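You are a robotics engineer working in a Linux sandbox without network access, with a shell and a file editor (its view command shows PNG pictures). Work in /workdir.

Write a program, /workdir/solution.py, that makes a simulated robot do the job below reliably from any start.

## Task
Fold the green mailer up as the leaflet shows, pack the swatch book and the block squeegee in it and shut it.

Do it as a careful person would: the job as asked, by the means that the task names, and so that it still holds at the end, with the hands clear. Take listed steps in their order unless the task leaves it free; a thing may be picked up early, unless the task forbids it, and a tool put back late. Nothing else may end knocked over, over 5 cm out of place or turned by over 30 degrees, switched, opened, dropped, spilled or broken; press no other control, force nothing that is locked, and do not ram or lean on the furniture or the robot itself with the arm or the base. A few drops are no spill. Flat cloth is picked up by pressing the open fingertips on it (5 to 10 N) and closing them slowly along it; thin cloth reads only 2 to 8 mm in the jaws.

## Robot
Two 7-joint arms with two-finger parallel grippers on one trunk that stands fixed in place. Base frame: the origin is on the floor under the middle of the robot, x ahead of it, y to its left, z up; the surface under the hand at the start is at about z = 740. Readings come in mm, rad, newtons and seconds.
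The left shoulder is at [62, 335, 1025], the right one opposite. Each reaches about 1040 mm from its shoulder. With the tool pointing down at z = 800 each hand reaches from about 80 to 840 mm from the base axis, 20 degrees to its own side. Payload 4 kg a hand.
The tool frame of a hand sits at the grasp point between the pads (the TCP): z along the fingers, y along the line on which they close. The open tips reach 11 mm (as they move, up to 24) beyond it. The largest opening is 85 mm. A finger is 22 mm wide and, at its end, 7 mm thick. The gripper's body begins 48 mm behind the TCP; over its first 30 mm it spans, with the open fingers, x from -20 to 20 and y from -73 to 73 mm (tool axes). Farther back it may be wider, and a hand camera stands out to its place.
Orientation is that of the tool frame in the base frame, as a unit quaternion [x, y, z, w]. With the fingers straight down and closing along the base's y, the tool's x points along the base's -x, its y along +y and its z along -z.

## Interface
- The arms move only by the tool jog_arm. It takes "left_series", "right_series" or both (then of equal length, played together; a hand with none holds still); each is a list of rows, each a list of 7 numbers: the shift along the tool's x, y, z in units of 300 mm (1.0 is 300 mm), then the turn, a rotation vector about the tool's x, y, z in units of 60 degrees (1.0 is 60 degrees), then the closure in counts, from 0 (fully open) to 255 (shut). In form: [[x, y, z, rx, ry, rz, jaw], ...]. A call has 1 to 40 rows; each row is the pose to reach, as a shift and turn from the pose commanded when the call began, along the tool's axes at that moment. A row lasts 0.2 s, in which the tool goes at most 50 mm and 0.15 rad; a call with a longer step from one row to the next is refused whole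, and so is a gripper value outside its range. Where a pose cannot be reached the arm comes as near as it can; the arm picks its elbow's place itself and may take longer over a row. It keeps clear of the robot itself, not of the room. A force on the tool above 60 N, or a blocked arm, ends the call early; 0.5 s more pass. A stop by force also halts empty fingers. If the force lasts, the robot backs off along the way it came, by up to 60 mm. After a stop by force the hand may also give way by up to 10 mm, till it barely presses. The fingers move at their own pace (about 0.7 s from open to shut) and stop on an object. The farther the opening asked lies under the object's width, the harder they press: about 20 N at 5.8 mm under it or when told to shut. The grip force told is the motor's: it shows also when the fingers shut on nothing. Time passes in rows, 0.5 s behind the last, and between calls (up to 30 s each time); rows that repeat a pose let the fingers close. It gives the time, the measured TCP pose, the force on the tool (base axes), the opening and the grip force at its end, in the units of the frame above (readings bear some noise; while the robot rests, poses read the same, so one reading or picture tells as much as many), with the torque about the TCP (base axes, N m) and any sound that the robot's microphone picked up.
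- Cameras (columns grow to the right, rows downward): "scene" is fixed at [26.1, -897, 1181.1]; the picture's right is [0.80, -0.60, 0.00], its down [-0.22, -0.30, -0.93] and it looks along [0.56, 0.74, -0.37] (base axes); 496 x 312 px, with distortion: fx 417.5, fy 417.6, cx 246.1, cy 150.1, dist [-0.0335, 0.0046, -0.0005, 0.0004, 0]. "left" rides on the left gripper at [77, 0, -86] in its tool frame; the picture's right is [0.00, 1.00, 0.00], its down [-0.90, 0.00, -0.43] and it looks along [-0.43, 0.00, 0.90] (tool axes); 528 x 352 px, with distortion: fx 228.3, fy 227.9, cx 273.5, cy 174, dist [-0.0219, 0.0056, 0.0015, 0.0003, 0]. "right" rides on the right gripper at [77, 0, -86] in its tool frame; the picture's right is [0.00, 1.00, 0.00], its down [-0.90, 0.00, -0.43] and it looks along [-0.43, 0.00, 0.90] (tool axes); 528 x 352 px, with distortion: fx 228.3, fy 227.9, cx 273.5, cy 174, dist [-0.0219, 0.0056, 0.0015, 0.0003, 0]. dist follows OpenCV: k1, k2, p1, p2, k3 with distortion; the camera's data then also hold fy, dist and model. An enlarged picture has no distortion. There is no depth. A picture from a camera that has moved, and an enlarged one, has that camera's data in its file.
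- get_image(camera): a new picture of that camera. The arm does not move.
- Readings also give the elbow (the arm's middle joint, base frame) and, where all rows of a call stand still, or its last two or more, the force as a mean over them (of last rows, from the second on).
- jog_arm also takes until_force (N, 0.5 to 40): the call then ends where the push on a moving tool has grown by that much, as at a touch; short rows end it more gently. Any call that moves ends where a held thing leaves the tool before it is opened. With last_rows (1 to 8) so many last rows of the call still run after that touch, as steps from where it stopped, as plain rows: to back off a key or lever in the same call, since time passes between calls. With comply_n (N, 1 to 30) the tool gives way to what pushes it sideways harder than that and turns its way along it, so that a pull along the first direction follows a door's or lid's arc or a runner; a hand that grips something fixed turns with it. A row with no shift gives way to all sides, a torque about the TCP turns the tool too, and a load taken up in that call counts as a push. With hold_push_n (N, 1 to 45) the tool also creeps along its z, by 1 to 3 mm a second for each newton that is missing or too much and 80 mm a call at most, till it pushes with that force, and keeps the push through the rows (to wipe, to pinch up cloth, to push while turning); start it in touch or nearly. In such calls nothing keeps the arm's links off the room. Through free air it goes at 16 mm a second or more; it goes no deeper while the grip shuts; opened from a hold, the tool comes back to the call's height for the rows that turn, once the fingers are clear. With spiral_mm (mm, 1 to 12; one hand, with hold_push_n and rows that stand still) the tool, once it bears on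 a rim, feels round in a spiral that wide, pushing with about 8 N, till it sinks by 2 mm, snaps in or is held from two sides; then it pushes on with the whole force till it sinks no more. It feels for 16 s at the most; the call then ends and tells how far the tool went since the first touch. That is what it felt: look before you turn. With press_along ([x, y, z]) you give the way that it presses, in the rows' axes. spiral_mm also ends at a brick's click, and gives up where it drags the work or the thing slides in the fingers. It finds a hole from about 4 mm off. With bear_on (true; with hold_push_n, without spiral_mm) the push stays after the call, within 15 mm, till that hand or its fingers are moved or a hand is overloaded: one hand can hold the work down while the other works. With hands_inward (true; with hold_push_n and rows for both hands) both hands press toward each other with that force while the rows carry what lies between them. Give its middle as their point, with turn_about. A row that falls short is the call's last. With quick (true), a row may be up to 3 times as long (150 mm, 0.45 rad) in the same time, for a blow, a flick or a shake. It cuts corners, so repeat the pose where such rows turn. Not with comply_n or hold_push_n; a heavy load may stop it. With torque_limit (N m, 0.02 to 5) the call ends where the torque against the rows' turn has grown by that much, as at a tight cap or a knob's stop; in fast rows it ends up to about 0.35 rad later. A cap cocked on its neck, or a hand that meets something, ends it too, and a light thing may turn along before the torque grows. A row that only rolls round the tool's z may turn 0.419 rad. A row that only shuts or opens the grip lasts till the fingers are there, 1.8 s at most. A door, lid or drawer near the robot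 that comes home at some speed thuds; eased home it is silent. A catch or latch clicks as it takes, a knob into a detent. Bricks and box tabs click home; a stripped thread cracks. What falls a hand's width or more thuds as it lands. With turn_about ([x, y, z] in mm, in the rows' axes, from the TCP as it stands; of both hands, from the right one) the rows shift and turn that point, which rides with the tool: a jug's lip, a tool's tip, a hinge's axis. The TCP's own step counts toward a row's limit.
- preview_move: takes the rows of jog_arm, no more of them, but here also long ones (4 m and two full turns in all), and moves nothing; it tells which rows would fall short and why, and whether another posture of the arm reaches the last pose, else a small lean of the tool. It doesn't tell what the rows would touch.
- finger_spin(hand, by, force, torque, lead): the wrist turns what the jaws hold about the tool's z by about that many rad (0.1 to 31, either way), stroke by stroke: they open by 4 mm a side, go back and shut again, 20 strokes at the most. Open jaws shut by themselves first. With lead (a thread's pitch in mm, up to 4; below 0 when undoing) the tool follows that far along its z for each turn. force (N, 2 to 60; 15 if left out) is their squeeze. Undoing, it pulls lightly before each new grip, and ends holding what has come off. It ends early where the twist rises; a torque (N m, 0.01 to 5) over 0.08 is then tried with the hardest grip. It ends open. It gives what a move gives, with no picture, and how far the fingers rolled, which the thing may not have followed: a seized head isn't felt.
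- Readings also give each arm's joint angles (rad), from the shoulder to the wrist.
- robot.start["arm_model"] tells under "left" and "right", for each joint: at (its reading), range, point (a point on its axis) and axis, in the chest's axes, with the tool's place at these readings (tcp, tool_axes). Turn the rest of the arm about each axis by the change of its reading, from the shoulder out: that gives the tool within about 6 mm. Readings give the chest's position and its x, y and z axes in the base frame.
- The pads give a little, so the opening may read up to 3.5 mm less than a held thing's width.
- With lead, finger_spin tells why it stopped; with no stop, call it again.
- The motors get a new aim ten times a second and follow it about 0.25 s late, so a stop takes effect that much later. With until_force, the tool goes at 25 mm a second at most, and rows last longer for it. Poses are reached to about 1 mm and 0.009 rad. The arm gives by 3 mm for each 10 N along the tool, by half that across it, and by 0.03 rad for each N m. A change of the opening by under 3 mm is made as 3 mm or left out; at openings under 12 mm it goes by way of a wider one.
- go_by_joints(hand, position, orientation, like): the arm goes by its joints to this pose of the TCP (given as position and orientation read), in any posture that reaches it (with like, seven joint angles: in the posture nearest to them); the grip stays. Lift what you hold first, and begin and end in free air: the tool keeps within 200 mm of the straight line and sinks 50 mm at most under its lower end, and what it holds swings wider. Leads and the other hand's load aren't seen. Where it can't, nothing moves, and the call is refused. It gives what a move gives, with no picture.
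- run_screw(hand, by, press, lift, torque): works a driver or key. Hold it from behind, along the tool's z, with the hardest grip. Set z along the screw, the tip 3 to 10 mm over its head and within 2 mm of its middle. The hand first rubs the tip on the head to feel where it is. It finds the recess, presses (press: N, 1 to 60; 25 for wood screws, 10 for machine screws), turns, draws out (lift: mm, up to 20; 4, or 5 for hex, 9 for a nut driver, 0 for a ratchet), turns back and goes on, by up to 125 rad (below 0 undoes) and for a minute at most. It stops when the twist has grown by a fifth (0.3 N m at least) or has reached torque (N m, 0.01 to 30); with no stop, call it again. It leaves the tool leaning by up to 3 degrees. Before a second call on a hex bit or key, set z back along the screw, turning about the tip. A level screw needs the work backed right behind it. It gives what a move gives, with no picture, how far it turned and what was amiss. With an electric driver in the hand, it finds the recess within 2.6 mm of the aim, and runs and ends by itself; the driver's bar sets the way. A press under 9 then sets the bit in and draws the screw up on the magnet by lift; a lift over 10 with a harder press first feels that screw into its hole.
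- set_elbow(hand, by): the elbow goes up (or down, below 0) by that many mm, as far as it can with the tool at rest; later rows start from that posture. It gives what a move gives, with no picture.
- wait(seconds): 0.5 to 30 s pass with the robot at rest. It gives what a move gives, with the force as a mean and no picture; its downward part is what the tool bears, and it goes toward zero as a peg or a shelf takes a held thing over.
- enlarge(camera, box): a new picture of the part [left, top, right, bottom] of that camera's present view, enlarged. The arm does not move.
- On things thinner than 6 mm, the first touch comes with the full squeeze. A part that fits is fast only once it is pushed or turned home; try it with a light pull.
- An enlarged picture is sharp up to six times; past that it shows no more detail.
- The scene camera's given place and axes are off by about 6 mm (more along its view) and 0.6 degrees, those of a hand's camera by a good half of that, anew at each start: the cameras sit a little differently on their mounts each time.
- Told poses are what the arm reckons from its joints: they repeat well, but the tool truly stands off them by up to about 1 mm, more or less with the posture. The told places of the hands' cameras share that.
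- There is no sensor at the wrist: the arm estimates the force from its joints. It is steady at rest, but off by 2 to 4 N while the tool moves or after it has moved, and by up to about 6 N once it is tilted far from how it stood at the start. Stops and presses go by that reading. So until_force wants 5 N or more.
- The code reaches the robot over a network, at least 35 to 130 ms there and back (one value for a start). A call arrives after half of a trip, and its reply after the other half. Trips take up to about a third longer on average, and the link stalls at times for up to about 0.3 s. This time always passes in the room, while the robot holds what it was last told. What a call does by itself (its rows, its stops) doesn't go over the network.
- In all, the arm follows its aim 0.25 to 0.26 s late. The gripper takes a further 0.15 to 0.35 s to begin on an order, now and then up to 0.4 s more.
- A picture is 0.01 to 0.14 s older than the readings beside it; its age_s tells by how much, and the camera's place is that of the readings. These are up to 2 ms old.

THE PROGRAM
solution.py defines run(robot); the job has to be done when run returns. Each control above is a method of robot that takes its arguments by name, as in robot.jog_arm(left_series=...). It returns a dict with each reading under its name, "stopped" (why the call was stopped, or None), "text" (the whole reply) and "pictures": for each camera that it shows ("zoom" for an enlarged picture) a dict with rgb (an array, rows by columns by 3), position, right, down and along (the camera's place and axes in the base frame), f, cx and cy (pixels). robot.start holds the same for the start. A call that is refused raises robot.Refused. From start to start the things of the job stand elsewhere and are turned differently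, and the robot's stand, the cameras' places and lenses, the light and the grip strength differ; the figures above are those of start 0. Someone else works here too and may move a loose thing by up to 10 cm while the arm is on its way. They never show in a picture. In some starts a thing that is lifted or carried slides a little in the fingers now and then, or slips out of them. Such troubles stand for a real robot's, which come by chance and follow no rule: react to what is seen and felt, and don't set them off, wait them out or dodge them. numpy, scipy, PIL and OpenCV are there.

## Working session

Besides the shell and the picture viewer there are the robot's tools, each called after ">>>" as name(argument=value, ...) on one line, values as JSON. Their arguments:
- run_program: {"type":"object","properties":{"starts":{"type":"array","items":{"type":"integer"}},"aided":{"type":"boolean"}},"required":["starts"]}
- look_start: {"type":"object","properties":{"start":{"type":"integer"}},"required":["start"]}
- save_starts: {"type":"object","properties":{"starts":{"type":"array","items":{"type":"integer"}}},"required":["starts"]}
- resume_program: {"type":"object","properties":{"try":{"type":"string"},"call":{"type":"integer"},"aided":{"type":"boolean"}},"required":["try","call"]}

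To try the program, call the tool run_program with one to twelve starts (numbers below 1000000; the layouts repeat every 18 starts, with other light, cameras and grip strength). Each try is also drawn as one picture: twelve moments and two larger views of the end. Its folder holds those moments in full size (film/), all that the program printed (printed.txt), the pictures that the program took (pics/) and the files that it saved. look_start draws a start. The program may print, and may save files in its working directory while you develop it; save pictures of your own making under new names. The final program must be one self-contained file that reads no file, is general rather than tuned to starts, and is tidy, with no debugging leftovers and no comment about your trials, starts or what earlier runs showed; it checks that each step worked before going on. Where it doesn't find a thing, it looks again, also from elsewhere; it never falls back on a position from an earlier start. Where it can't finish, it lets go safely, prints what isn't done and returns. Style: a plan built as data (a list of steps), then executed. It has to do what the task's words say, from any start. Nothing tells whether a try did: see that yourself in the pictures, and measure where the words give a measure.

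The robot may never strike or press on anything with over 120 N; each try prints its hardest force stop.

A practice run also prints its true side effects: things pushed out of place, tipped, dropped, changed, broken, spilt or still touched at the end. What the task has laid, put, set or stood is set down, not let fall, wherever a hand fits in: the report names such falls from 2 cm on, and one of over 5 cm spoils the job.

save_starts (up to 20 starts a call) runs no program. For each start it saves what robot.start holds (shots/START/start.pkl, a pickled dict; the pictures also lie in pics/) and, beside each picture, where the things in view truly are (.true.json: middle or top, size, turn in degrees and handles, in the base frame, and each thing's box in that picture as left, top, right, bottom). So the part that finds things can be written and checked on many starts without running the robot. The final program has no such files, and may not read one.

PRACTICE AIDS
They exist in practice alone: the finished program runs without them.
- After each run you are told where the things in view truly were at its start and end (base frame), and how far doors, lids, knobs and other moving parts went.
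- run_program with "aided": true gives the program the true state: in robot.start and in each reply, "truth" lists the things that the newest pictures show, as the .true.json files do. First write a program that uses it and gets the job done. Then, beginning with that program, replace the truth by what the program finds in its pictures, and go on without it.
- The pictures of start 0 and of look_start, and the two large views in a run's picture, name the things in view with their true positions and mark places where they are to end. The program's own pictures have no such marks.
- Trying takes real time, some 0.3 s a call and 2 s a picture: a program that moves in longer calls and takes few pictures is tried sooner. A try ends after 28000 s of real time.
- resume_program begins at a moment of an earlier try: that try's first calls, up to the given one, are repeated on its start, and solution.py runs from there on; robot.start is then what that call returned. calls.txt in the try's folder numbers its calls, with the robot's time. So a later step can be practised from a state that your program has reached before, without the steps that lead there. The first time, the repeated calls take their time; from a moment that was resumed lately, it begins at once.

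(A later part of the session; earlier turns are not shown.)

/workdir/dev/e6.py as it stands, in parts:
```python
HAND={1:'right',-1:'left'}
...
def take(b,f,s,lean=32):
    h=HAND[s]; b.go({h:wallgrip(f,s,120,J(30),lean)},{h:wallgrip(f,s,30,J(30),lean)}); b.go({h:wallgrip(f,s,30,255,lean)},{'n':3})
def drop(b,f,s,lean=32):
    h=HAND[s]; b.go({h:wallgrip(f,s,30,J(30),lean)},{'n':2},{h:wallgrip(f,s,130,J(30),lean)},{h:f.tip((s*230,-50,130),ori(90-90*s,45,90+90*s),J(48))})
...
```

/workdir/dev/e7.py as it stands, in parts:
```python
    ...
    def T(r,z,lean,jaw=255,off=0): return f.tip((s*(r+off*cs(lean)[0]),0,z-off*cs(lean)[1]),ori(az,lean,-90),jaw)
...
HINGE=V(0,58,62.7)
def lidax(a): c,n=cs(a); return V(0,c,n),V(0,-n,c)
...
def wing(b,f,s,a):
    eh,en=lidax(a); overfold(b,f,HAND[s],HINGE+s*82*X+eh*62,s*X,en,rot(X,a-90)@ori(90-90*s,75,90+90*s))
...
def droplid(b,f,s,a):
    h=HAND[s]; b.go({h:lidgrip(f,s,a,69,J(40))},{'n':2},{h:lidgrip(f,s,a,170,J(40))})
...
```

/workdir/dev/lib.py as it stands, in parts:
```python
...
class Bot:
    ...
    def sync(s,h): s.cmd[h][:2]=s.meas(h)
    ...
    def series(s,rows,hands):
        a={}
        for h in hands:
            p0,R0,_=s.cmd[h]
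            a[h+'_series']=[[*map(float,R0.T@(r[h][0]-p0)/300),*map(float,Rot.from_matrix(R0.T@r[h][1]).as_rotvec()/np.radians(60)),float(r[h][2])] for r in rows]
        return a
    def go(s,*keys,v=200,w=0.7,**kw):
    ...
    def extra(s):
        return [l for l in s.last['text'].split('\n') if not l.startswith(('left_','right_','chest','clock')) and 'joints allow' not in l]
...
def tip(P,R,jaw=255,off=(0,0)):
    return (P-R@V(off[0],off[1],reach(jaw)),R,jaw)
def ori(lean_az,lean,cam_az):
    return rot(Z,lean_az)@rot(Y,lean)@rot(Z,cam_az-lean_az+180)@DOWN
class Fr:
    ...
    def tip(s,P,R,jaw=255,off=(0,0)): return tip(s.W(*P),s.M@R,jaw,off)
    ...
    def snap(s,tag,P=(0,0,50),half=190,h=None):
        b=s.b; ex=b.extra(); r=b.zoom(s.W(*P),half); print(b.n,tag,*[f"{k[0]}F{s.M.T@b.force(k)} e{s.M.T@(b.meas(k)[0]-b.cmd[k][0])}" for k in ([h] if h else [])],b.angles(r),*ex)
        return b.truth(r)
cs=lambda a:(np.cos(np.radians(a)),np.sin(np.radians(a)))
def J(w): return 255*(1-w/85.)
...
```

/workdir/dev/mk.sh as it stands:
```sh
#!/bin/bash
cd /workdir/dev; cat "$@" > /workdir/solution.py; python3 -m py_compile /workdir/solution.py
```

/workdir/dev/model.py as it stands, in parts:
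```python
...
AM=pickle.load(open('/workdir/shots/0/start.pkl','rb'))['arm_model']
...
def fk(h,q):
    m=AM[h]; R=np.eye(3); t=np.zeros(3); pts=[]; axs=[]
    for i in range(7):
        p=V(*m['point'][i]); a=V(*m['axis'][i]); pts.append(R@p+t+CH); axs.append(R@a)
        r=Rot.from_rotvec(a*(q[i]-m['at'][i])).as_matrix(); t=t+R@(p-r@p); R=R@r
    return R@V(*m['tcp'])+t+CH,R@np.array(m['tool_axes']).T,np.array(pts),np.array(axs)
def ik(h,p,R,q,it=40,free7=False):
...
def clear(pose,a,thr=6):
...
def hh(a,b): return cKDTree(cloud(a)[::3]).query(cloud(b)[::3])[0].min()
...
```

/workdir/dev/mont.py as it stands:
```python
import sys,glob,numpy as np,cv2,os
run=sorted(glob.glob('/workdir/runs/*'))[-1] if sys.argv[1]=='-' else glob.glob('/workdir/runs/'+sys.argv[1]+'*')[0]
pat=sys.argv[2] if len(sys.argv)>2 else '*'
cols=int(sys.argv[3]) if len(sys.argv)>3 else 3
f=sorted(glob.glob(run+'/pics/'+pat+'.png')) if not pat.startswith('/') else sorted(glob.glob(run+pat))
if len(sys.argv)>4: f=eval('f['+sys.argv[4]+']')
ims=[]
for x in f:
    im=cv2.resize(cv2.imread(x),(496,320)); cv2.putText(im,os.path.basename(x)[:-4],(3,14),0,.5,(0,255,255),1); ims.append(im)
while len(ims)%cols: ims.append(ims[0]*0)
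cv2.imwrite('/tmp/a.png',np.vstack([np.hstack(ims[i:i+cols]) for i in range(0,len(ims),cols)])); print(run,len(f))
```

>>> resume_program(try="025_start17", call=120, aided=true)

```text
start 17: the program ran to its end; ended at 291 s after 57 calls; force stops 0; side effects: mailer lid is still touched; mailer left dust is still touched; picture: runs/026_start17/film.png
truly, at the start (base frame, mm): green mailer middle [489.0, -51.0, 741.0], turned 4.0 degrees; swatch book middle [388.0, 311.0, 749.0], turned -108.0 degrees; green mailer inside top [488.0, -47.0, 743.0], turned 4.0 degrees; block squeegee middle [587.0, -277.0, 748.0], turned -56.0 degrees; green mailer front wall middle [495.0, -137.0, 741.0], turned to 0.0 degrees (shut 90.0, open 0.0); green mailer right front ear middle [609.0, -128.0, 741.0], turned to -0.0 degrees (shut 90.0, open 0.0); green mailer left front ear middle [380.0, -144.0, 741.0], turned to -0.0 degrees (shut 90.0, open 0.0); green mailer tuck flap middle [470.0, 203.0, 741.0], turned to -0.0 degrees (shut 90.0, open 0.0); green mailer lid middle [476.0, 121.0, 741.0], turned to -0.0 degrees (shut 90.0, open 0.0); green mailer left lid wing middle [372.0, 115.0, 741.0], turned to 0.0 degrees (shut 90.0, open 0.0); green mailer right outer wall middle [612.0, -42.0, 741.0], turned to -0.0 degrees (shut 90.0, open 0.0); green mailer left outer wall middle [365.0, -60.0, 741.0], turned to -0.0 degrees (shut 90.0, open 0.0); green mailer back wall middle [482.0, 36.0, 741.0], turned to -0.0 degrees (shut 90.0, open 0.0); green mailer left back ear middle [368.0, 27.0, 741.0], turned to 0.0 degrees (shut 90.0, open 0.0); green mailer right lid wing middle [580.0, 130.0, 741.0], turned to 0.0 degrees (shut 90.0, open 0.0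); green mailer right wall top middle [646.0, -39.0, 741.0], turned to 0.0 degrees (shut 90.0, open 0.0)
truly, at the end (base frame, mm): green mailer middle [484.0, -16.0, 741.0], turned -90.0 degrees; swatch book middle [484.0, -16.0, 752.0], turned -90.0 degrees; block squeegee middle [484.0, -17.0, 769.0], turned 90.0 degrees; green mailer left lid wing middle [544.0, 88.0, 858.0], turned to 0.5 degrees (shut 90.0, open 0.0); green mailer left wall top middle [484.0, 74.0, 802.0], turned to 93.1 degrees (shut 90.0, open 0.0); green mailer lid middle [544.0, -16.0, 857.0], turned to -6.6 degrees (shut 90.0, open 0.0); green mailer right lid wing middle [521.0, -99.0, 860.0], turned to 88.0 degrees (shut 90.0, open 0.0); green mailer left back ear middle [515.0, 74.0, 770.0], turned to 89.5 degrees (shut 90.0, open 0.0); green mailer tuck flap middle [532.0, -16.0, 933.0], turned to 43.2 degrees (shut 90.0, open 0.0); green mailer left outer wall middle [484.0, 77.0, 772.0], turned to 89.6 degrees (shut 90.0, open 0.0); green mailer left inner wall middle [484.0, 70.0, 772.0], turned to 86.3 degrees (shut 90.0, open 0.0); green mailer right wall top middle [483.0, -107.0, 803.0], turned to 80.2 degrees (shut 90.0, open 0.0); green mailer back wall middle [539.0, -16.0, 772.0], turned to 91.2 degrees (shut 90.0, open 0.0); green mailer left front ear middle [452.0, 74.0, 771.0], turned to 89.5 degrees (shut 90.0, open 0.0); green mailer right outer wall middle [483.0, -110.0, 772.0], turned to 89.6 degrees (shut 90.0, open 0.0); green mailer right inner wall middle [483.0, -103.0, 774.0], turned to 99.0 degrees (shut 90.0, open 0.0)
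truly, parts that move: green mailer front wall turns from 90 (shut) to 0 (open) degrees: 0 at the start, 0 to 89.4 on the way, 89.4 at the end; green mailer right front ear turns from 90 (shut) to 0 (open) degrees: -0 at the start, -0 to 89.5 on the way, 89.5 at the end; green mailer left front ear turns from 90 (shut) to 0 (open) degrees: -0 at the start, -0 to 90.5 on the way, 89.5 at the end; green mailer tuck flap turns from 90 (shut) to 0 (open) degrees: -0 at the start, -0 to 77.6 on the way, 43.2 at the end; green mailer lid turns from 90 (shut) to 0 (open) degrees: -0 at the start, -72.8 to -0 on the way, -6.6 at the end; green mailer left lid wing turns from 90 (shut) to 0 (open) degrees: 0 at the start, -0.5 to 3.5 on the way, 0.5 at the end; green mailer right outer wall turns from 90 (shut) to 0 (open) degrees: -0 at the start, -0 to 89.6 on the way, 89.6 at the end; green mailer left outer wall turns from 90 (shut) to 0 (open) degrees: -0 at the start, -0 to 90.4 on the way, 89.6 at the end
3 25 lF[ 2.9 -0.2  5.4] e[0.9 0.2 2.5] bw=88 fw=89 lbe=90 lfe=90 liw=60 low=90 lwt=99 rbe=90 rfe=90 riw=99 row=90 rwt=81  box [482.0, -16.0, 742.0] -90.0 tilt 0
5 19 lF[ 2.3 -0.7  6.9] e[ 0.5 -0.2  2.6] fw=89 lbe=89 lfe=89 liw=76 low=89 lwt=89 rbe=90 rfe=90 riw=99 row=90 rwt=81  box [482.0, -15.0, 742.0] -90.0 tilt 0
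7 shut lF[ 1.7 -0.1 -1.4] e[-0.8 -0.3 -1.4] fw=89 lbe=90 lfe=90 liw=110 low=90 lwt=70 rbe=90 rfe=90 riw=99 row=90 rwt=81  box [482.0, -15.0, 742.0] -90.0 tilt 0
9.2
9 open lF[ 0.4 -0.9 -1.3] e[-0.7 -0.3 -1.2] fw=89 lbe=90 lfe=90 liw=101 low=90 lwt=78 rbe=90 rfe=90 riw=99 row=90 rwt=81  box [482.0, -16.0, 742.0] -90.0 tilt 0
11 pressed lF[-0.6 -5.  22. ] e[ 1.2 -0.3 10.5] fw=89 lbe=90 lfe=90 liw=86 low=90 lwt=94 rbe=90 rfe=90 riw=99 row=90 rwt=81  box [482.0, -16.0, 742.0] -90.0 tilt 0 heard: click, click
20 open lbe=90 lfe=90 liw=86 low=90 lwt=93 l=-36 rfe=90 riw=99 row=90 rwt=80  box [482.0, -16.0, 741.0] -90.0 tilt 0
item 42.1
26 in lF[0.  1.5 2. ] e[-1.1  0.9 -0.6] bw=89 fw=89 lbe=90 lfe=90 liw=86 low=90 lwt=93 l=-36 riw=99 row=90 rwt=80  box [482.0, -16.0, 741.0] -90.0 tilt 0
28 packed fw=89 lbe=90 lfe=90 liw=86 low=90 lwt=93 l=-36 riw=99 row=90 rwt=80  box [482.0, -16.0, 741.0] -90.0 tilt 0
item 50.0
34 in rF[ 1.1 -0.4 -1.5] e[ 0.1 -0.  -0.3] bw=89 fw=89 lbe=90 liw=86 low=90 lwt=93 l=-36 riw=99 row=90 rwt=80 tf=3  box [482.0, -16.0, 741.0] -90.0 tilt 0
36 packed bw=89 fw=89 lbe=90 liw=86 low=90 lwt=93 l=-36 riw=99 row=90 rwt=80 tf=3  box [482.0, -16.0, 741.0] -90.0 tilt 0
41 lid up lF[-1.5  1.6  6.1] e[-0.6 -0.2 -0.9] bw=91 fw=89 lbe=90 liw=86 low=90 lwt=93 l=-6 riw=99 row=90 rwt=80 tf=3  box [484.0, -17.0, 742.0] -90.0 tilt 0
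44 half bw=91 fw=89 lbe=90 liw=86 llw=1 low=90 lwt=93 l=-6 row=90 rwt=80 tf=33  box [481.0, -16.0, 741.0] -91.0 tilt 0
46 round bw=90 fw=89 lbe=90 liw=86 low=90 lwt=93 l=-6 riw=99 row=90 rwt=80 tf=77  box [484.0, -17.0, 741.0] -90.0 tilt 0
49 folded 29.7 bw=91 fw=89 lbe=90 liw=86 llw=1 low=90 lwt=93 l=-7 riw=99 row=90 rwt=80 tf=43  box [483.0, -16.0, 742.0] -90.0 tilt 0
52 half bw=91 fw=89 lbe=90 liw=86 llw=4 low=90 lwt=93 l=-7 rlw=29 row=90 rwt=80 tf=43  box [478.0, -13.0, 742.0] -93.0 tilt 0
54 round bw=91 fw=89 lbe=90 liw=86 llw=2 low=90 lwt=93 l=-7 rlw=136 row=90 rwt=80 tf=43
57 folded 8.9 bw=91 fw=89 lbe=90 liw=86 low=90 lwt=93 l=-7 riw=99 rlw=88 row=90 rwt=80 tf=43  box [484.0, -16.0, 741.0] -90.0 tilt 0
```

```bash
cd /workdir/dev; python3 mont.py - '*zoom' 3 '-6:'
```

```text
/workdir/runs/026_start17 6
```

View /tmp/a.png

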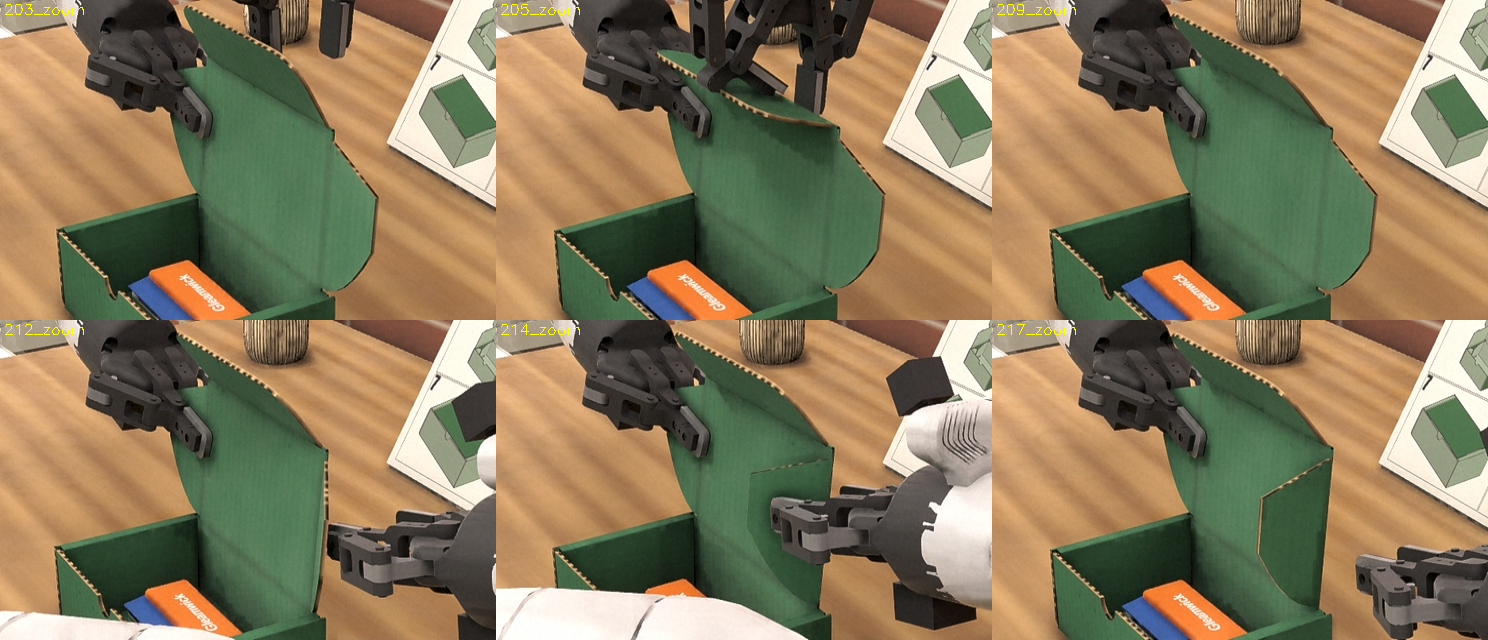

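```bash
cd /workdir/dev; grep -n "" ../runs/026_start17/calls.txt | sed -n 158,163p
cat >> e7.py <<'E'
def flap(b,f,s,a,top=172):
    eh,en=lidax(a); h=HAND[s]; O=HINGE+s*10*X+eh*109.5; R=ori(0,0,-90)
    def P(ph,r=42,back=0):
        c,n=cs(ph); return f.tip(O+eh*(r*c+1.5*n)+en*(r*n-1.5*c-11*np.clip((90-ph)/20,-1,1)-back),R)
    b.go({h:P(0,90,30)},{h:P(0,42,30)},*[{h:P(ph),'v':100} for ph in range(0,top+1,4)][::2],{h:P(top)},{'n':5}); f.snap('flap over',(0,50,120),170,h=h)
    b.go(*[{h:P(ph,46)} for ph in range(top,60,-12)],{h:P(50,90)}); f.snap('flap free',(0,50,120),170)
def fork(f,s,a,ph,d=25,lift=0,slack=0):
    eh,en=lidax(a); ef,_=lidax(a+ph); K=HINGE+109.5*eh
    A=K[1]+(d*eh[1]/-eh[2] if a<170 else 99)+1.5/max(eh[2],.3); Bv=K[1]+d*ef[1]/-ef[2]-1.5/-ef[2]
    W=min(85,A-Bv+slack)
    return f.tip((0,Bv+W/2-slack/2,K[2]-d+lift),ori(0,0,90+90*s),J(W))
E
cat > r.py <<'E'
def run(robot):
    b=Bot(robot); f=Fr(b,(481,-16),-90); b.cmd['left'][2]=255; b.cmd['right'][2]=J(48)
    b.go({'right':f.tip((150,60,260),ori(0,0,-90))}); flap(b,f,1,85)
    b.go({'right':f.tip((220,90,220),ori(0,45,180),J(48))}); wing(b,f,1,85)
    b.go({'right':f.tip((200,-60,170),ori(0,45,180),J(30))}); take(b,f,1); droplid(b,f,-1,80); T=f.snap('lid free')
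    wing(b,f,-1,76)
    b.go({'left':f.tip((-200,100,260),ori(0,0,0),J(50))})
E
./mk.sh lib.py e4.py e6.py e7.py r.py
```

```text
158:158 263.6 s jog_arm
159:159 265.0 s jog_arm
160:160 269.1 s jog_arm
161:161 269.1 s enlarge
162:162 270.8 s jog_arm
163:163 273.6 s jog_arm
```

>>> resume_program(try="026_start17", call=161, aided=true)

```text
start 17: the program ran to its end; ended at 314 s after 27 calls; force stops 0; side effects: mailer front is still touched; picture: runs/027_start17/film.png
truly, at the start (base frame, mm): green mailer middle [489.0, -51.0, 741.0], turned 4.0 degrees; swatch book middle [388.0, 311.0, 749.0], turned -108.0 degrees; green mailer inside top [488.0, -47.0, 743.0], turned 4.0 degrees; block squeegee middle [587.0, -277.0, 748.0], turned -56.0 degrees; green mailer front wall middle [495.0, -137.0, 741.0], turned to 0.0 degrees (shut 90.0, open 0.0); green mailer right front ear middle [609.0, -128.0, 741.0], turned to -0.0 degrees (shut 90.0, open 0.0); green mailer left front ear middle [380.0, -144.0, 741.0], turned to -0.0 degrees (shut 90.0, open 0.0); green mailer tuck flap middle [470.0, 203.0, 741.0], turned to -0.0 degrees (shut 90.0, open 0.0); green mailer lid middle [476.0, 121.0, 741.0], turned to -0.0 degrees (shut 90.0, open 0.0); green mailer left lid wing middle [372.0, 115.0, 741.0], turned to 0.0 degrees (shut 90.0, open 0.0); green mailer right outer wall middle [612.0, -42.0, 741.0], turned to -0.0 degrees (shut 90.0, open 0.0); green mailer left outer wall middle [365.0, -60.0, 741.0], turned to -0.0 degrees (shut 90.0, open 0.0); green mailer back wall middle [482.0, 36.0, 741.0], turned to -0.0 degrees (shut 90.0, open 0.0); green mailer left back ear middle [368.0, 27.0, 741.0], turned to 0.0 degrees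 (shut 90.0, open 0.0); green mailer right lid wing middle [580.0, 130.0, 741.0], turned to 0.0 degrees (shut 90.0, open 0.0); green mailer right wall top middle [646.0, -39.0, 741.0], turned to 0.0 degrees (shut 90.0, open 0.0)
truly, at the end (base frame, mm): green mailer middle [481.0, -17.0, 742.0], turned -90.0 degrees; swatch book middle [482.0, -16.0, 752.0], turned -90.0 degrees; green mailer inside top [485.0, -17.0, 743.0], turned -90.0 degrees; block squeegee middle [482.0, -18.0, 769.0], turned 90.0 degrees; green mailer right front ear middle [449.0, -107.0, 771.0], turned to 89.5 degrees (shut 90.0, open 0.0); green mailer front wall middle [425.0, -16.0, 772.0], turned to 89.3 degrees (shut 90.0, open 0.0); green mailer right inner wall middle [481.0, -103.0, 774.0], turned to 99.2 degrees (shut 90.0, open 0.0); green mailer right wall top middle [481.0, -107.0, 803.0], turned to 80.1 degrees (shut 90.0, open 0.0); green mailer right outer wall middle [481.0, -110.0, 772.0], turned to 89.6 degrees (shut 90.0, open 0.0); green mailer right back ear middle [512.0, -107.0, 770.0], turned to 89.5 degrees (shut 90.0, open 0.0); green mailer back wall middle [538.0, -17.0, 772.0], turned to 90.7 degrees (shut 90.0, open 0.0); green mailer right lid wing middle [531.0, -100.0, 862.0], turned to 87.7 degrees (shut 90.0, open 0.0); green mailer left front ear middle [450.0, 74.0, 771.0], turned to 89.5 degrees (shut 90.0, open 0.0); green mailer left inner wall middle [482.0, 70.0, 772.0], turned to 86.4 degrees (shut 90.0, open 0.0); green mailer lid middle [552.0, -17.0, 855.0], turned to -16.8 degrees (shut 90.0, open 0.0); green mailer left wall top middle [482.0, 74.0, 802.0], turned to 92.9 degrees (shut 90.0, open 0.0)
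truly, parts that move: green mailer front wall turns from 90 (shut) to 0 (open) degrees: 0 at the start, 0 to 90.9 on the way, 89.3 at the end; green mailer right front ear turns from 90 (shut) to 0 (open) degrees: -0 at the start, -0 to 89.5 on the way, 89.5 at the end; green mailer left front ear turns from 90 (shut) to 0 (open) degrees: -0 at the start, -0 to 90.4 on the way, 89.5 at the end; green mailer tuck flap turns from 90 (shut) to 0 (open) degrees: -0 at the start, -0 to 160.5 on the way, 88.5 at the end; green mailer lid turns from 90 (shut) to 0 (open) degrees: -0 at the start, -72.8 to -0 on the way, -16.8 at the end; green mailer left lid wing turns from 90 (shut) to 0 (open) degrees: 0 at the start, -1.4 to 166.4 on the way, 89.2 at the end; green mailer right outer wall turns from 90 (shut) to 0 (open) degrees: -0 at the start, -0 to 89.6 on the way, 89.6 at the end; green mailer left outer wall turns from 90 (shut) to 0 (open) degrees: -0 at the start, -0 to 90.4 on the way, 89.6 at the end
4 flap over rF[ 2.5 -6.   4.5] e[-0.8 -2.6  1.7] bw=90 lbe=90 lfe=90 liw=86 llw=-1 low=90 lwt=93 l=-6 riw=99 rwt=80 tf=160  box [487.0, -18.0, 741.0] -88.0 tilt 0
6 flap free bw=91 fw=89 lbe=90 lfe=90 liw=86 llw=-1 low=90 lwt=93 l=-6 rwt=80 tf=89  box [486.0, -18.0, 742.0] -89.0 tilt 0
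9 half lbe=90 liw=86 llw=4 low=90 lwt=93 l=-7 rbe=90 riw=99 rlw=27 row=90 rwt=80 tf=89  box [477.0, -13.0, 742.0] -93.0 tilt 0
11 round lbe=90 liw=86 llw=1 low=90 lwt=93 l=-7 rbe=90 riw=99 rlw=135 row=90 rwt=80 tf=89  box [482.0, -14.0, 742.0] -91.0 tilt 0
14 folded 8.4 bw=91 lbe=90 lfe=90 liw=86 low=90 lwt=93 l=-7 rbe=90 rlw=88 rwt=80 tf=89  box [483.0, -16.0, 741.0] -90.0 tilt 0
19 lid free bw=91 fw=90 lfe=90 liw=86 lwt=93 rbe=90 rfe=90 riw=99 rlw=88 row=90 rwt=80  box [481.0, -16.0, 742.0] -90.0 tilt 0
21 half bw=91 fw=91 llw=15 low=90 lwt=93 l=-3 rbe=90 rfe=90 riw=99 rlw=88 row=90 rwt=80  box [480.0, -16.0, 743.0] -89.0 tilt 2
23 round fw=90 liw=86 llw=119 low=90 lwt=93 l=-15 rbe=90 rfe=90 riw=99 row=90 rwt=80 tf=89  box [484.0, -21.0, 742.0] -92.0 tilt 0
26 folded 7.3 bw=91 fw=89 lfe=90 llw=89 low=90 lwt=93 rbe=90 rfe=90 riw=99 rlw=88 row=90 rwt=80  box [481.0, -16.0, 742.0] -90.0 tilt 0
```

```bash
cd /workdir/dev; tail -1 ../runs/027_start17/calls.txt
cat >> e7.py <<'E'
def fork(f,s,a,ph,d=25,Wmax=78,lift=0):
    eh,en=lidax(a); ef,_=lidax(a+ph); K=HINGE+109.5*eh
    A=K[1]+max(0,-d*eh[1]/eh[2])+1.5/eh[2]; Bv=K[1]+d*ef[1]/max(-ef[2],.01)-1.5/max(-ef[2],.01)
    W=min(Wmax,A-Bv)
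    return f.tip((0,A-W/2,K[2]-d+lift),ori(0,0,90+90*s),J(W))
E
cat > r.py <<'E'
def run(robot):
    b=Bot(robot); f=Fr(b,(481,-16),-90); b.cmd['right'][2]=255; b.cmd['left'][2]=J(50); s=-1; h='left'
    drop(b,f,1); C=(0,0,90)
    b.go({h:fork(f,s,66,89,lift=70)},{h:fork(f,s,66,89)})
    for ks in ([(80,89),(90,89),(100,89)],[(110,89),(120,89)],[(125,95),(130,100),(135,105),(140,108)],[(145,110),(150,110)],[(154,108,24),(157,104,22),(160,100,20)]):
        b.go(*[k for x in ks for k in ({h:fork(f,s,*x)},{'n':1})],v=80); f.snap(str(ks[-1]),C,150,h=h)
    R=ori(0,0,0)
    for z in (76,70,64,60):
        b.go({h:f.tip((0,-34,z),R,J(66))},{'n':2},v=40); f.snap(f'z{z}',C,150,h=h)
    b.go({h:f.tip((0,-34,130),R,J(66))},{'n':4},v=40); f.snap('free',C,150,h=h)
    b.go({h:f.tip((0,-40,110),R)},{'n':2},{h:f.tip((0,-40,56),R)},{'n':3},v=40); f.snap('press',C,150,h=h)
    b.go({h:f.tip((0,-40,150),R)},{'n':10},v=60); f.snap('free',C,150,h=h)
E
./mk.sh lib.py e4.py e6.py e7.py r.py
```

```text
188 313.5 s jog_arm
```

>>> resume_program(try="027_start17", call=188, aided=true)

```text
start 17: the program ran to its end; ended at 346 s after 28 calls; force stops 0; side effects: mailer lid is still touched; mailer flap is still touched; picture: runs/028_start17/film.png
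truly, at the start (base frame, mm): green mailer middle [489.0, -51.0, 741.0], turned 4.0 degrees; swatch book middle [388.0, 311.0, 749.0], turned -108.0 degrees; green mailer inside top [488.0, -47.0, 743.0], turned 4.0 degrees; block squeegee middle [587.0, -277.0, 748.0], turned -56.0 degrees; green mailer front wall middle [495.0, -137.0, 741.0], turned to 0.0 degrees (shut 90.0, open 0.0); green mailer right front ear middle [609.0, -128.0, 741.0], turned to -0.0 degrees (shut 90.0, open 0.0); green mailer left front ear middle [380.0, -144.0, 741.0], turned to -0.0 degrees (shut 90.0, open 0.0); green mailer tuck flap middle [470.0, 203.0, 741.0], turned to -0.0 degrees (shut 90.0, open 0.0); green mailer lid middle [476.0, 121.0, 741.0], turned to -0.0 degrees (shut 90.0, open 0.0); green mailer left lid wing middle [372.0, 115.0, 741.0], turned to 0.0 degrees (shut 90.0, open 0.0); green mailer right outer wall middle [612.0, -42.0, 741.0], turned to -0.0 degrees (shut 90.0, open 0.0); green mailer left outer wall middle [365.0, -60.0, 741.0], turned to -0.0 degrees (shut 90.0, open 0.0); green mailer back wall middle [482.0, 36.0, 741.0], turned to -0.0 degrees (shut 90.0, open 0.0); green mailer left back ear middle [368.0, 27.0, 741.0], turned to 0.0 degrees (shut 90.0, open 0.0); green mailer right lid wing middle [580.0, 130.0, 741.0], turned to 0.0 degrees (shut 90.0, open 0.0); green mailer right wall top middle [646.0, -39.0, 741.0], turned to 0.0 degrees (shut 90.0, open 0.0)
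truly, at the end (base frame, mm): green mailer middle [351.0, -18.0, 747.0], turned -90.0 degrees; swatch book middle [353.0, -18.0, 757.0], turned -89.0 degrees; green mailer inside top [355.0, -18.0, 748.0], turned -90.0 degrees; block squeegee middle [345.0, -19.0, 773.0], turned 92.0 degrees; green mailer tuck flap middle [439.0, -18.0, 935.0], turned to 52.4 degrees (shut 90.0, open 0.0); green mailer lid middle [427.0, -18.0, 862.0], turned to -31.3 degrees (shut 90.0, open 0.0); green mailer left lid wing middle [407.0, 65.0, 872.0], turned to 89.1 degrees (shut 90.0, open 0.0); green mailer right lid wing middle [407.0, -101.0, 872.0], turned to 87.6 degrees (shut 90.0, open 0.0); green mailer back wall middle [405.0, -18.0, 782.0], turned to 89.6 degrees (shut 90.0, open 0.0); green mailer left wall top middle [345.0, 72.0, 807.0], turned to 92.1 degrees (shut 90.0, open 0.0); green mailer right wall top middle [345.0, -108.0, 808.0], turned to 79.0 degrees (shut 90.0, open 0.0); green mailer left back ear middle [380.0, 72.0, 779.0], turned to 89.5 degrees (shut 90.0, open 0.0); green mailer left inner wall middle [348.0, 69.0, 777.0], turned to 87.2 degrees (shut 90.0, open 0.0); green mailer right inner wall middle [348.0, -104.0, 779.0], turned to 100.2 degrees (shut 90.0, open 0.0); green mailer left outer wall middle [348.0, 76.0, 777.0], turned to 89.5 degrees (shut 90.0, open 0.0); green mailer right outer wall middle [348.0, -111.0, 777.0], turned to 89.6 degrees (shut 90.0, open 0.0)
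truly, parts that move: green mailer front wall turns from 90 (shut) to 0 (open) degrees: 0 at the start, 0 to 90.9 on the way, 89.5 at the end; green mailer right front ear turns from 90 (shut) to 0 (open) degrees: -0 at the start, -0 to 89.5 on the way, 89.5 at the end; green mailer left front ear turns from 90 (shut) to 0 (open) degrees: -0 at the start, -0 to -0 on the way, -0 at the end; green mailer tuck flap turns from 90 (shut) to 0 (open) degrees: -0 at the start, -0 to 160.5 on the way, 52.4 at the end; green mailer lid turns from 90 (shut) to 0 (open) degrees: -0 at the start, -74 to -0 on the way, -31.3 at the end; green mailer left lid wing turns from 90 (shut) to 0 (open) degrees: 0 at the start, -1.4 to 166.4 on the way, 89.1 at the end; green mailer right outer wall turns from 90 (shut) to 0 (open) degrees: -0 at the start, -0 to 89.6 on the way, 89.6 at the end; green mailer left outer wall turns from 90 (shut) to 0 (open) degrees: -0 at the start, -0 to 89.6 on the way, 89.5 at the end
5 (100, 89) lF[ 0.7  0.9 -1. ] e[-0.4 -0.1 -0.2] bw=91 fw=89 lbe=90 liw=86 llw=89 low=90 lwt=93 l=-3 riw=99 rlw=88 rwt=80 tf=88  box [466.0, -17.0, 742.0] -90.0 tilt 0
7 (120, 89) lF[-0.2  1.1 -0.1] e[-0.7 -0.1  0.1] bw=91 fw=89 lbe=90 liw=86 llw=89 low=90 lwt=93 l=-4 riw=99 rlw=88 rwt=80 tf=88  box [440.0, -17.0, 741.0] -90.0 tilt 0
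9 (140, 108) lF[1.  1.  0.3] e[-0.4  0.2  0.3] bw=91 lbe=90 liw=86 llw=89 low=90 lwt=93 l=-32 riw=99 rlw=88 row=90 rwt=80 tf=120  box [380.0, -18.0, 741.0] -90.0 tilt 0
11 (150, 110) lF[0.9 3.4 5.6] e[0.2 1.1 3.4] bw=91 lbe=90 liw=87 llw=89 low=90 lwt=93 l=-43 riw=100 rlw=88 row=90 rwt=80 tf=130  box [364.0, -18.0, 741.0] -90.0 tilt 0
13 (160, 100, 20) lF[-2.4  1.4  9.7] e[-0.3  1.   5.7] bw=90 lbe=90 liw=87 llw=89 low=90 lwt=93 l=-40 riw=100 rlw=88 row=90 rwt=80 tf=134  box [363.0, -18.0, 742.0] -90.0 tilt 0
15 z76 lF[ 0.5  4.9 14.6] e[1.3 3.9 9.2] bw=91 lbe=90 liw=87 llw=89 low=90 lwt=92 l=-43 riw=100 rlw=88 row=90 rwt=79 tf=133  box [352.0, -20.0, 741.0] -90.0 tilt 0
17 z70 lF[-0.9  1.7 23.6] e[ 1.1  1.8 13.5] bw=91 lbe=90 liw=87 llw=89 low=90 lwt=92 l=-43 riw=100 rlw=88 row=90 rwt=79 tf=131  box [352.0, -20.0, 741.0] -90.0 tilt 0
19 z64 lF[-1.4  3.5 24.3] e[ 1.3  4.  13.5] bw=91 lbe=90 liw=87 llw=89 low=90 lwt=92 l=-47 riw=100 rlw=88 row=90 rwt=79 tf=132  box [352.0, -20.0, 741.0] -90.0 tilt 0
21 z60 lF[-1.1  5.9 25.2] e[ 1.4  5.3 15. ] bw=91 lbe=90 liw=87 llw=89 low=90 lwt=92 l=-48 riw=100 rlw=88 row=90 rwt=79 tf=134  box [351.0, -20.0, 741.0] -90.0 tilt 0
  stopped: stopped in row 6 (left hand): the held thing left the tool; the comman
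24 free lF[-0.5 -0.2 -0.3] e[-0.2 -0.1 -0. ] bw=90 lbe=90 liw=87 llw=89 low=90 lwt=92 l=-32 riw=100 rlw=88 row=90 rwt=79 tf=81  box [349.0, -19.0, 741.0] -90.0 tilt 0
26 press lF[1.2 1.9 5.2] e[0.1 0.8 2.4] bw=90 liw=87 llw=89 low=90 lwt=92 l=-74 rfe=90 riw=100 rlw=88 row=90 rwt=79 tf=104  box [282.0, -18.0, 748.0] -90.0 tilt 6
28 free lF[ 0.7  0.7 -2.3] e[-0.5  0.2 -0.5] bw=90 lbe=90 liw=87 llw=89 low=90 lwt=92 l=-31 riw=100 rlw=88 row=90 rwt=79 tf=52  box [351.0, -18.0, 747.0] -90.0 tilt 5
```

```bash
cd /workdir/dev
cat >> e7.py <<'E'
def backstop(f,s,back=0,up=0):
    az=-20 if s>0 else 200
    return f.tip((0,-58.5-11-back,38+up),ori(az,55,az-90*s))
E
cat > t2.py <<'E'
from model import *
for n in ('lib','e4','e6','e7'): exec(open(n+'.py').read())
class B: pass
f=Fr(B(),(0,0),0); f.c[2]=0
a=dict(fw=89,bw=90,lfe=90,lbe=90,rfe=90,rbe=90,row=90,rwt=82,riw=98,low=90,lwt=82,liw=98,llw=89,rlw=89)
for x in [(66,89),(100,89),(120,89),(135,102,32),(150,108,35),(157,103,33),(162,98,26)]:
    A={**a,'l':x[0]-90,'tf':x[1]}
    print(x,85*(1-fork(f,-1,*x)[2]/255),clear(backstop(f,1),A),clear(fork(f,-1,*x),A),hh(backstop(f,1),fork(f,-1,*x)))
E
python3 t2.py
cat > r.py <<'E'
def run(robot):
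    b=Bot(robot); f=Fr(b,(481,-16),-90); b.cmd['right'][2]=255; b.cmd['left'][2]=J(50); s=-1; h='left'
    drop(b,f,1); C=(0,0,90)
    b.go({h:fork(f,s,66,89,lift=70),'right':backstop(f,1,40,60)},{h:fork(f,s,66,89),'right':backstop(f,1,20)},{'right':backstop(f,1)})
    for ks in ([(80,89),(90,89),(100,89)],[(110,89),(120,89)],[(125,92,27),(130,97,30),(135,102,32),(140,106,35)],[(145,108,35),(150,108,35)],[(154,106,35),(157,103,33),(162,98,26)]):
        b.go(*[k for x in ks for k in ({h:fork(f,s,*x)},{'n':1})],v=80); f.snap(str(ks[-1]),C,150,h=h)
    R=ori(0,0,0)
    for z in (70,64,60):
        b.go({h:f.tip((0,-30,z),R,J(80))},{'n':2},v=40); f.snap(f'z{z}',C,150,h=h)
    b.go({h:f.tip((0,-30,130),R,J(80))},{'n':4},v=40); T=f.snap('free',C,150,h=h)
    if T['lid']['now']>65:
        b.go({h:f.tip((0,-40,110),R)},{'n':2},{h:f.tip((0,-40,56),R)},{'n':3},v=40); f.snap('press',C,150,h=h)
        b.go({h:f.tip((0,-40,150),R)},{'n':10},v=60); f.snap('free',C,150,h=h)
E
./mk.sh lib.py e4.py e6.py e7.py r.py
```

```text
(66, 89) 78.0 {'f+:fw': -0.7, 'f-:fw': 0.5, 'link:fw': 3.8} {'f-:l': 2.2, 'f-:tf': 2.9} 84.77039509779036
(100, 89) 78.0 {'f+:fw': -0.7, 'f-:fw': 0.5, 'link:fw': 3.8} {'f-:l': 1.8} 41.95193753105793
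(120, 89) 64.36099942853609 {'f+:fw': -0.7, 'f-:fw': 0.5, 'link:fw': 3.8} {'f+:tf': -0.4, 'f-:l': 1.8} 30.15211277401263
(135, 102, 32) 56.69090826513389 {'f+:fw': -0.7, 'f-:fw': 0.5, 'link:fw': 3.8} {'f+:tf': -1.2, 'f-:l': 1.1} 26.401572270763484
(150, 108, 35) 72.59476881565905 {'f+:fw': -0.7, 'f-:fw': 0.5, 'link:fw': 3.8} {'f+:tf': -0.9, 'f-:l': 1.2} 17.484023563012617
(157, 103, 33) 78.0 {'f+:fw': -0.7, 'f-:fw': 0.5, 'link:fw': 3.8} {'f+:l': -1.5, 'f+:tf': -1.5, 'f-:l': 0.8, 'link:l': 3.0, 'link:tf': 3.8} 16.786810003924995
(162, 98, 26) 78.0 {'f+:fw': -0.7, 'f+:tf': 0.0, 'f-:fw': 0.5, 'f-:tf': 3.2, 'link:fw': 3.8} {'f+:l': -1.4, 'f+:tf': -1.5, 'f-:l': 0.7} 16.23800039527599
```

>>> resume_program(try="027_start17", call=188, aided=true)

```text
start 17: the program ran to its end; ended at 338 s after 21 calls; force stops 0; side effects: none; picture: runs/029_start17/film.png
truly, at the start (base frame, mm): green mailer middle [489.0, -51.0, 741.0], turned 4.0 degrees; swatch book middle [388.0, 311.0, 749.0], turned -108.0 degrees; green mailer inside top [488.0, -47.0, 743.0], turned 4.0 degrees; block squeegee middle [587.0, -277.0, 748.0], turned -56.0 degrees; green mailer front wall middle [495.0, -137.0, 741.0], turned to 0.0 degrees (shut 90.0, open 0.0); green mailer right front ear middle [609.0, -128.0, 741.0], turned to -0.0 degrees (shut 90.0, open 0.0); green mailer left front ear middle [380.0, -144.0, 741.0], turned to -0.0 degrees (shut 90.0, open 0.0); green mailer tuck flap middle [470.0, 203.0, 741.0], turned to -0.0 degrees (shut 90.0, open 0.0); green mailer lid middle [476.0, 121.0, 741.0], turned to -0.0 degrees (shut 90.0, open 0.0); green mailer left lid wing middle [372.0, 115.0, 741.0], turned to 0.0 degrees (shut 90.0, open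 0.0); green mailer right outer wall middle [612.0, -42.0, 741.0], turned to -0.0 degrees (shut 90.0, open 0.0); green mailer left outer wall middle [365.0, -60.0, 741.0], turned to -0.0 degrees (shut 90.0, open 0.0); green mailer back wall middle [482.0, 36.0, 741.0], turned to -0.0 degrees (shut 90.0, open 0.0); green mailer left back ear middle [368.0, 27.0, 741.0], turned to 0.0 degrees (shut 90.0, open 0.0); green mailer right lid wing middle [580.0, 130.0, 741.0], turned to 0.0 degrees (shut 90.0, open 0.0); green mailer right wall top middle [646.0, -39.0, 741.0], turned to 0.0 degrees (shut 90.0, open 0.0)
truly, at the end (base frame, mm): green mailer middle [482.0, -16.0, 741.0], turned -90.0 degrees; swatch book middle [482.0, -16.0, 752.0], turned -90.0 degrees; block squeegee middle [482.0, -17.0, 769.0], turned 90.0 degrees; green mailer front wall middle [425.0, -16.0, 772.0], turned to 89.4 degrees (shut 90.0, open 0.0); green mailer tuck flap middle [560.0, -17.0, 914.0], turned to 88.7 degrees (shut 90.0, open 0.0); green mailer right wall top middle [481.0, -107.0, 803.0], turned to 80.1 degrees (shut 90.0, open 0.0); green mailer right inner wall middle [481.0, -103.0, 774.0], turned to 99.2 degrees (shut 90.0, open 0.0); green mailer lid middle [561.0, -17.0, 852.0], turned to -25.4 degrees (shut 90.0, open 0.0); green mailer right outer wall middle [481.0, -110.0, 772.0], turned to 89.6 degrees (shut 90.0, open 0.0); green mailer left lid wing middle [541.0, 66.0, 862.0], turned to 89.2 degrees (shut 90.0, open 0.0); green mailer right lid wing middle [541.0, -99.0, 862.0], turned to 87.7 degrees (shut 90.0, open 0.0); green mailer left wall top middle [482.0, 74.0, 802.0], turned to 92.9 degrees (shut 90.0, open 0.0); green mailer left inner wall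 middle [482.0, 70.0, 772.0], turned to 86.4 degrees (shut 90.0, open 0.0); green mailer left outer wall middle [482.0, 77.0, 772.0], turned to 89.6 degrees (shut 90.0, open 0.0); green mailer back wall middle [538.0, -17.0, 772.0], turned to 90.4 degrees (shut 90.0, open 0.0)
truly, parts that move: green mailer front wall turns from 90 (shut) to 0 (open) degrees: 0 at the start, 0 to 89.4 on the way, 89.4 at the end; green mailer right front ear turns from 90 (shut) to 0 (open) degrees: -0 at the start, -0 to 89.5 on the way, 89.5 at the end; green mailer left front ear turns from 90 (shut) to 0 (open) degrees: -0 at the start, -0 to 89.5 on the way, 89.5 at the end; green mailer tuck flap turns from 90 (shut) to 0 (open) degrees: -0 at the start, -0 to 97.3 on the way, 88.7 at the end; green mailer lid turns from 90 (shut) to 0 (open) degrees: -0 at the start, -27.3 to -0 on the way, -25.4 at the end; green mailer left lid wing turns from 90 (shut) to 0 (open) degrees: 0 at the start, 0 to 89.2 on the way, 89.2 at the end; green mailer right outer wall turns from 90 (shut) to 0 (open) degrees: -0 at the start, -0 to 89.6 on the way, 89.6 at the end; green mailer left outer wall turns from 90 (shut) to 0 (open) degrees: -0 at the start, -0 to 89.6 on the way, 89.6 at the end
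  SHORT ['right hand out of reach, approached as far as the arm can: row 10 (row 10: joint 4, 7 at its end (1 is at the shoulder); short by 13.0 mm and 0.07 rad)']
5 (100, 89) lF[ 0.6  0.3 -0.4] e[-0.2  0.4 70.5] fw=89 lfe=90 liw=86 llw=89 lwt=93 l=-17 rfe=90 riw=99 rlw=88 row=90 rwt=80 tf=88  box [482.0, -16.0, 741.0] -90.0 tilt 0
7 (120, 89) lF[ 0.6  0.7 -0.4] e[-0.6  0.3 70.4] fw=89 lfe=90 liw=86 llw=89 lwt=93 l=-17 rfe=90 riw=99 rlw=88 row=90 rwt=80 tf=88  box [482.0, -16.0, 741.0] -90.0 tilt 0
9 (140, 106, 35) lF[ 1.   1.  -0.5] e[-0.6  0.2 70.5] bw=91 fw=89 lfe=90 llw=89 lwt=93 l=-17 rfe=90 riw=99 rlw=88 row=90 rwt=80 tf=88  box [482.0, -16.0, 741.0] -90.0 tilt 0
11 (150, 108, 35) lF[1.  0.7 0.7] e[-0.5  0.3 70.4] bw=91 fw=89 liw=86 llw=89 lwt=93 l=-20 rfe=90 riw=99 rlw=88 row=90 rwt=80 tf=88  box [482.0, -16.0, 741.0] -90.0 tilt 0
13 (162, 98, 26) lF[ 1.1 -0.4  0.2] e[-0.4  0.4 70.5] bw=90 fw=89 liw=86 llw=89 lwt=93 l=-27 rfe=90 riw=99 rlw=88 row=90 rwt=80 tf=97  box [482.0, -16.0, 741.0] -90.0 tilt 0
15 z70 lF[ 0.3 -0.4 -0.2] e[-0.3  0.4 71.1] bw=90 fw=89 liw=86 llw=89 lwt=93 l=-25 rfe=90 riw=99 rlw=88 row=90 rwt=80 tf=89  box [482.0, -16.0, 741.0] -90.0 tilt 0
17 z64 lF[ 0.6 -0.1  0.6] e[-0.3  0.2 70.8] bw=90 fw=89 lfe=90 liw=86 llw=89 lwt=93 l=-25 rfe=90 riw=99 rlw=88 rwt=80 tf=89  box [482.0, -16.0, 741.0] -90.0 tilt 0
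19 z60 lF[1.2 0.4 0.1] e[-0.3  0.5 70.8] bw=90 fw=89 lfe=90 liw=86 llw=89 lwt=93 l=-25 rfe=90 riw=99 rlw=88 rwt=80 tf=89  box [482.0, -16.0, 741.0] -90.0 tilt 0
21 free lF[ 1.   0.8 -1.2] e[-0.2 -0.2 71. ] fw=89 lfe=90 liw=86 llw=89 lwt=93 l=-25 rfe=90 riw=99 rlw=88 row=90 rwt=80 tf=89  box [482.0, -16.0, 741.0] -90.0 tilt 0
```

```bash
cd /workdir/dev; python3 - <<'E'
import re
s=open('lib.py').read()
s=s.replace("""            for h in hands:
                if h+' hand out of reach' in s.last['text']: print('  SHORT',s.extra()); s.sync(h)
""","""            if ' hand out of reach' in s.last['text']:
                print('  SHORT',s.extra())
                for h in hands: s.sync(h)
""")
open('lib.py','w').write(s)
E
cat > t2.py <<'E'
from model import *
for n in ('lib','e4','e6','e7'): exec(open(n+'.py').read())
class B: pass
print(np.array(AM['right']['range']).round(2).T)
def path(h,poses,q=None):
    q=np.array(AM[h]['at']) if q is None else q; p,R,_,_=fk(h,q); worst=0
    for P in poses:
        rv=Rot.from_matrix(R.T@P[1]).as_rotvec()
        for t in np.linspace(0,1,9)[1:]:
            q,e,pts=ik(h,p+(P[0]-p)*t,R@Rot.from_rotvec(rv*t).as_matrix(),q,it=12); worst=max(worst,e)
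        p,R=P[:2]
    lim=np.array(AM[h]['range']); return q,round(worst,1),np.minimum(q-lim[:,0],lim[:,1]-q).round(2)
np.set_printoptions(precision=2)
for x in (480,540):
  f=Fr(B(),(x,-16),-90)
  for az,lean,cam in ((-20,55,-110),(-20,55,180),(-20,45,-150),(0,55,180),(0,55,-135),(-15,60,180)):
    P=f.tip((0,-70,38),ori(az,lean,cam))
    print(x,az,lean,cam,*path('right',[f.tip((230,-50,130),ori(0,45,180)),P]))
E
python3 t2.py
```

```text
[[-3.  -2.2 -3.   0.  -3.  -2.  -3. ]
 [ 3.   2.2  3.   2.5  3.   2.   3. ]]
480 -20 55 -110 [ 0.24  0.94  0.03  2.45 -2.25  1.12 -1.36] 55.1 [2.82 1.26 3.03 0.08 0.81 0.92 1.7 ]
480 -20 55 180 [ 0.21  0.94 -0.01  2.45 -2.26  1.1  -2.56] 55.1 [2.84 1.26 3.05 0.08 0.8  0.94 0.5 ]
480 -20 45 -150 [ 0.41  0.77  0.12  2.4  -2.22  0.86 -2.31] 55.1 [2.64 1.43 2.94 0.13 0.83 1.18 0.74]
480 0 55 180 [ 0.12  0.91  0.01  2.17 -1.64  0.96 -3.05] 76.7 [2.93 1.29 3.05 0.36 1.41 1.08 0.  ]
480 0 55 -135 [ 0.16  0.91  0.07  2.17 -1.65  1.01 -2.44] 55.1 [2.89 1.29 2.99 0.36 1.41 1.04 0.62]
480 -15 60 180 [ 0.12  1.01 -0.    2.39 -2.07  1.15 -2.62] 55.1 [2.93 1.19 3.05 0.14 0.98 0.89 0.43]
540 -20 55 -110 [ 0.23  0.91  0.07  2.27 -2.11  1.02 -1.57] 110.4 [2.83 1.29 2.98 0.26 0.95 1.02 1.48]
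540 -20 55 180 [ 0.13  0.91 -0.07  2.26 -2.13  0.93 -2.72] 110.4 [2.93 1.29 2.99 0.27 0.93 1.11 0.33]
540 -20 45 -150 [ 0.36  0.78  0.13  2.22 -2.03  0.79 -2.51] 110.4 [2.69 1.42 2.93 0.31 1.03 1.26 0.54]
540 0 55 180 [ 0.26  0.94  0.24  1.98 -1.57  1.14 -3.05] 123.4 [2.79 1.26 2.82 0.55 1.48 0.9  0.  ]
540 0 55 -135 [ 0.17  0.93  0.11  1.97 -1.54  1.04 -2.64] 110.4 [2.88 1.26 2.95 0.56 1.52 1.   0.42]
540 -15 60 180 [ 0.04  0.99 -0.08  2.2  -1.96  1.   -2.81] 110.4 [3.01 1.21 2.98 0.33 1.1  1.04 0.25]
```

```bash
cd /workdir/dev; cat > t3.py <<'E'
from model import *
np.set_printoptions(precision=2)
for h in ('left','right'):
    q=np.array(AM[h]['at']); p,R,_,ax=fk(h,q); print(h,q,p,R[:,0],ax[6],R[:,2]); q[6]+=.3; print(fk(h,q)[1][:,0])
    print(np.array(AM[h]['range']).T)
E
python3 t3.py; grep -n "def backstop" -A3 e7.py
```

```text
left [ 0.42  0.49 -0.29  1.45  0.14  1.22  2.41] [456.9  53.4 981.5] [-1. -0. -0.] [ 0. -0. -1.] [ 0. -0. -1.]
[-0.96  0.29 -0.  ]
[[-3.05 -2.2  -3.05  0.03 -3.05 -2.04 -3.05]
 [ 3.05  2.2   3.05  2.53  3.05  2.04  3.05]]
right [ 0.45  0.45  1.    1.57 -0.39  1.33 -2.55] [ 490.8 -419.  1014.9] [-1. -0.  0.] [ 0. -0.  1.] [-0.  0. -1.]
[-0.96 -0.3   0.  ]
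[[-3.05 -2.2  -3.05  0.03 -3.05 -2.04 -3.05]
 [ 3.05  2.2   3.05  2.53  3.05  2.04  3.05]]
56:def backstop(f,s,back=0,up=0):
57-    az=-20 if s>0 else 200
58-    return f.tip((0,-58.5-11-back,38+up),ori(az,55,az-90*s))
```

```bash
cd /workdir/dev; cat > r.py <<'E'
def run(robot):
    b=Bot(robot); f=Fr(b,(481,-16),-90); b.cmd['right'][2]=255; b.cmd['left'][2]=J(50); s=-1; h='left'
    def jj(t): print(t,b.last['right_joint angles'],b.last['right_position'],b.last['right_orientation'],[l for l in b.last['text'].split('\n') if 'allow' in l])
    jj('start')
    drop(b,f,1); C=(0,0,90); jj('dropped')
    bs=lambda back=0,up=0: f.tip((0,-69-back,38+up),ori(-12,55,-130))
    b.go({h:fork(f,s,66,89,lift=70),'right':bs(10,90)}); jj('a'); b.go({h:fork(f,s,66,89),'right':bs(10)},{'right':bs()}); jj('b')
    for ks in ([(80,89),(90,89),(100,89)],[(110,89),(120,89)],[(125,92,27),(130,97,30),(135,102,32),(140,106,35)],[(145,108,35),(150,108,35)],[(154,106,32),(157,103,28),(162,98,21)]):
        b.go(*[k for x in ks for k in ({h:fork(f,s,*x)},{'n':1})],v=80); f.snap(str(ks[-1]),C,150,h=h)
    R=ori(0,0,0)
    for z in (70,64,60):
        b.go({h:f.tip((0,-25,z),R,J(80))},{'n':2},v=40); f.snap(f'z{z}',C,150,h=h)
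    b.go({h:f.tip((0,-25,130),R,J(80))},{'n':4},v=40); T=f.snap('free',C,150,h=h)
    if T['lid']['now']>65:
        b.go({h:f.tip((0,-40,110),R)},{'n':2},{h:f.tip((0,-40,56),R)},{'n':3},v=40); f.snap('press',C,150,h=h)
        b.go({h:f.tip((0,-40,150),R)},{'n':10},v=60); f.snap('free',C,150,h=h)
E
./mk.sh lib.py e4.py e6.py e7.py r.py
```

```text
(no output)
```

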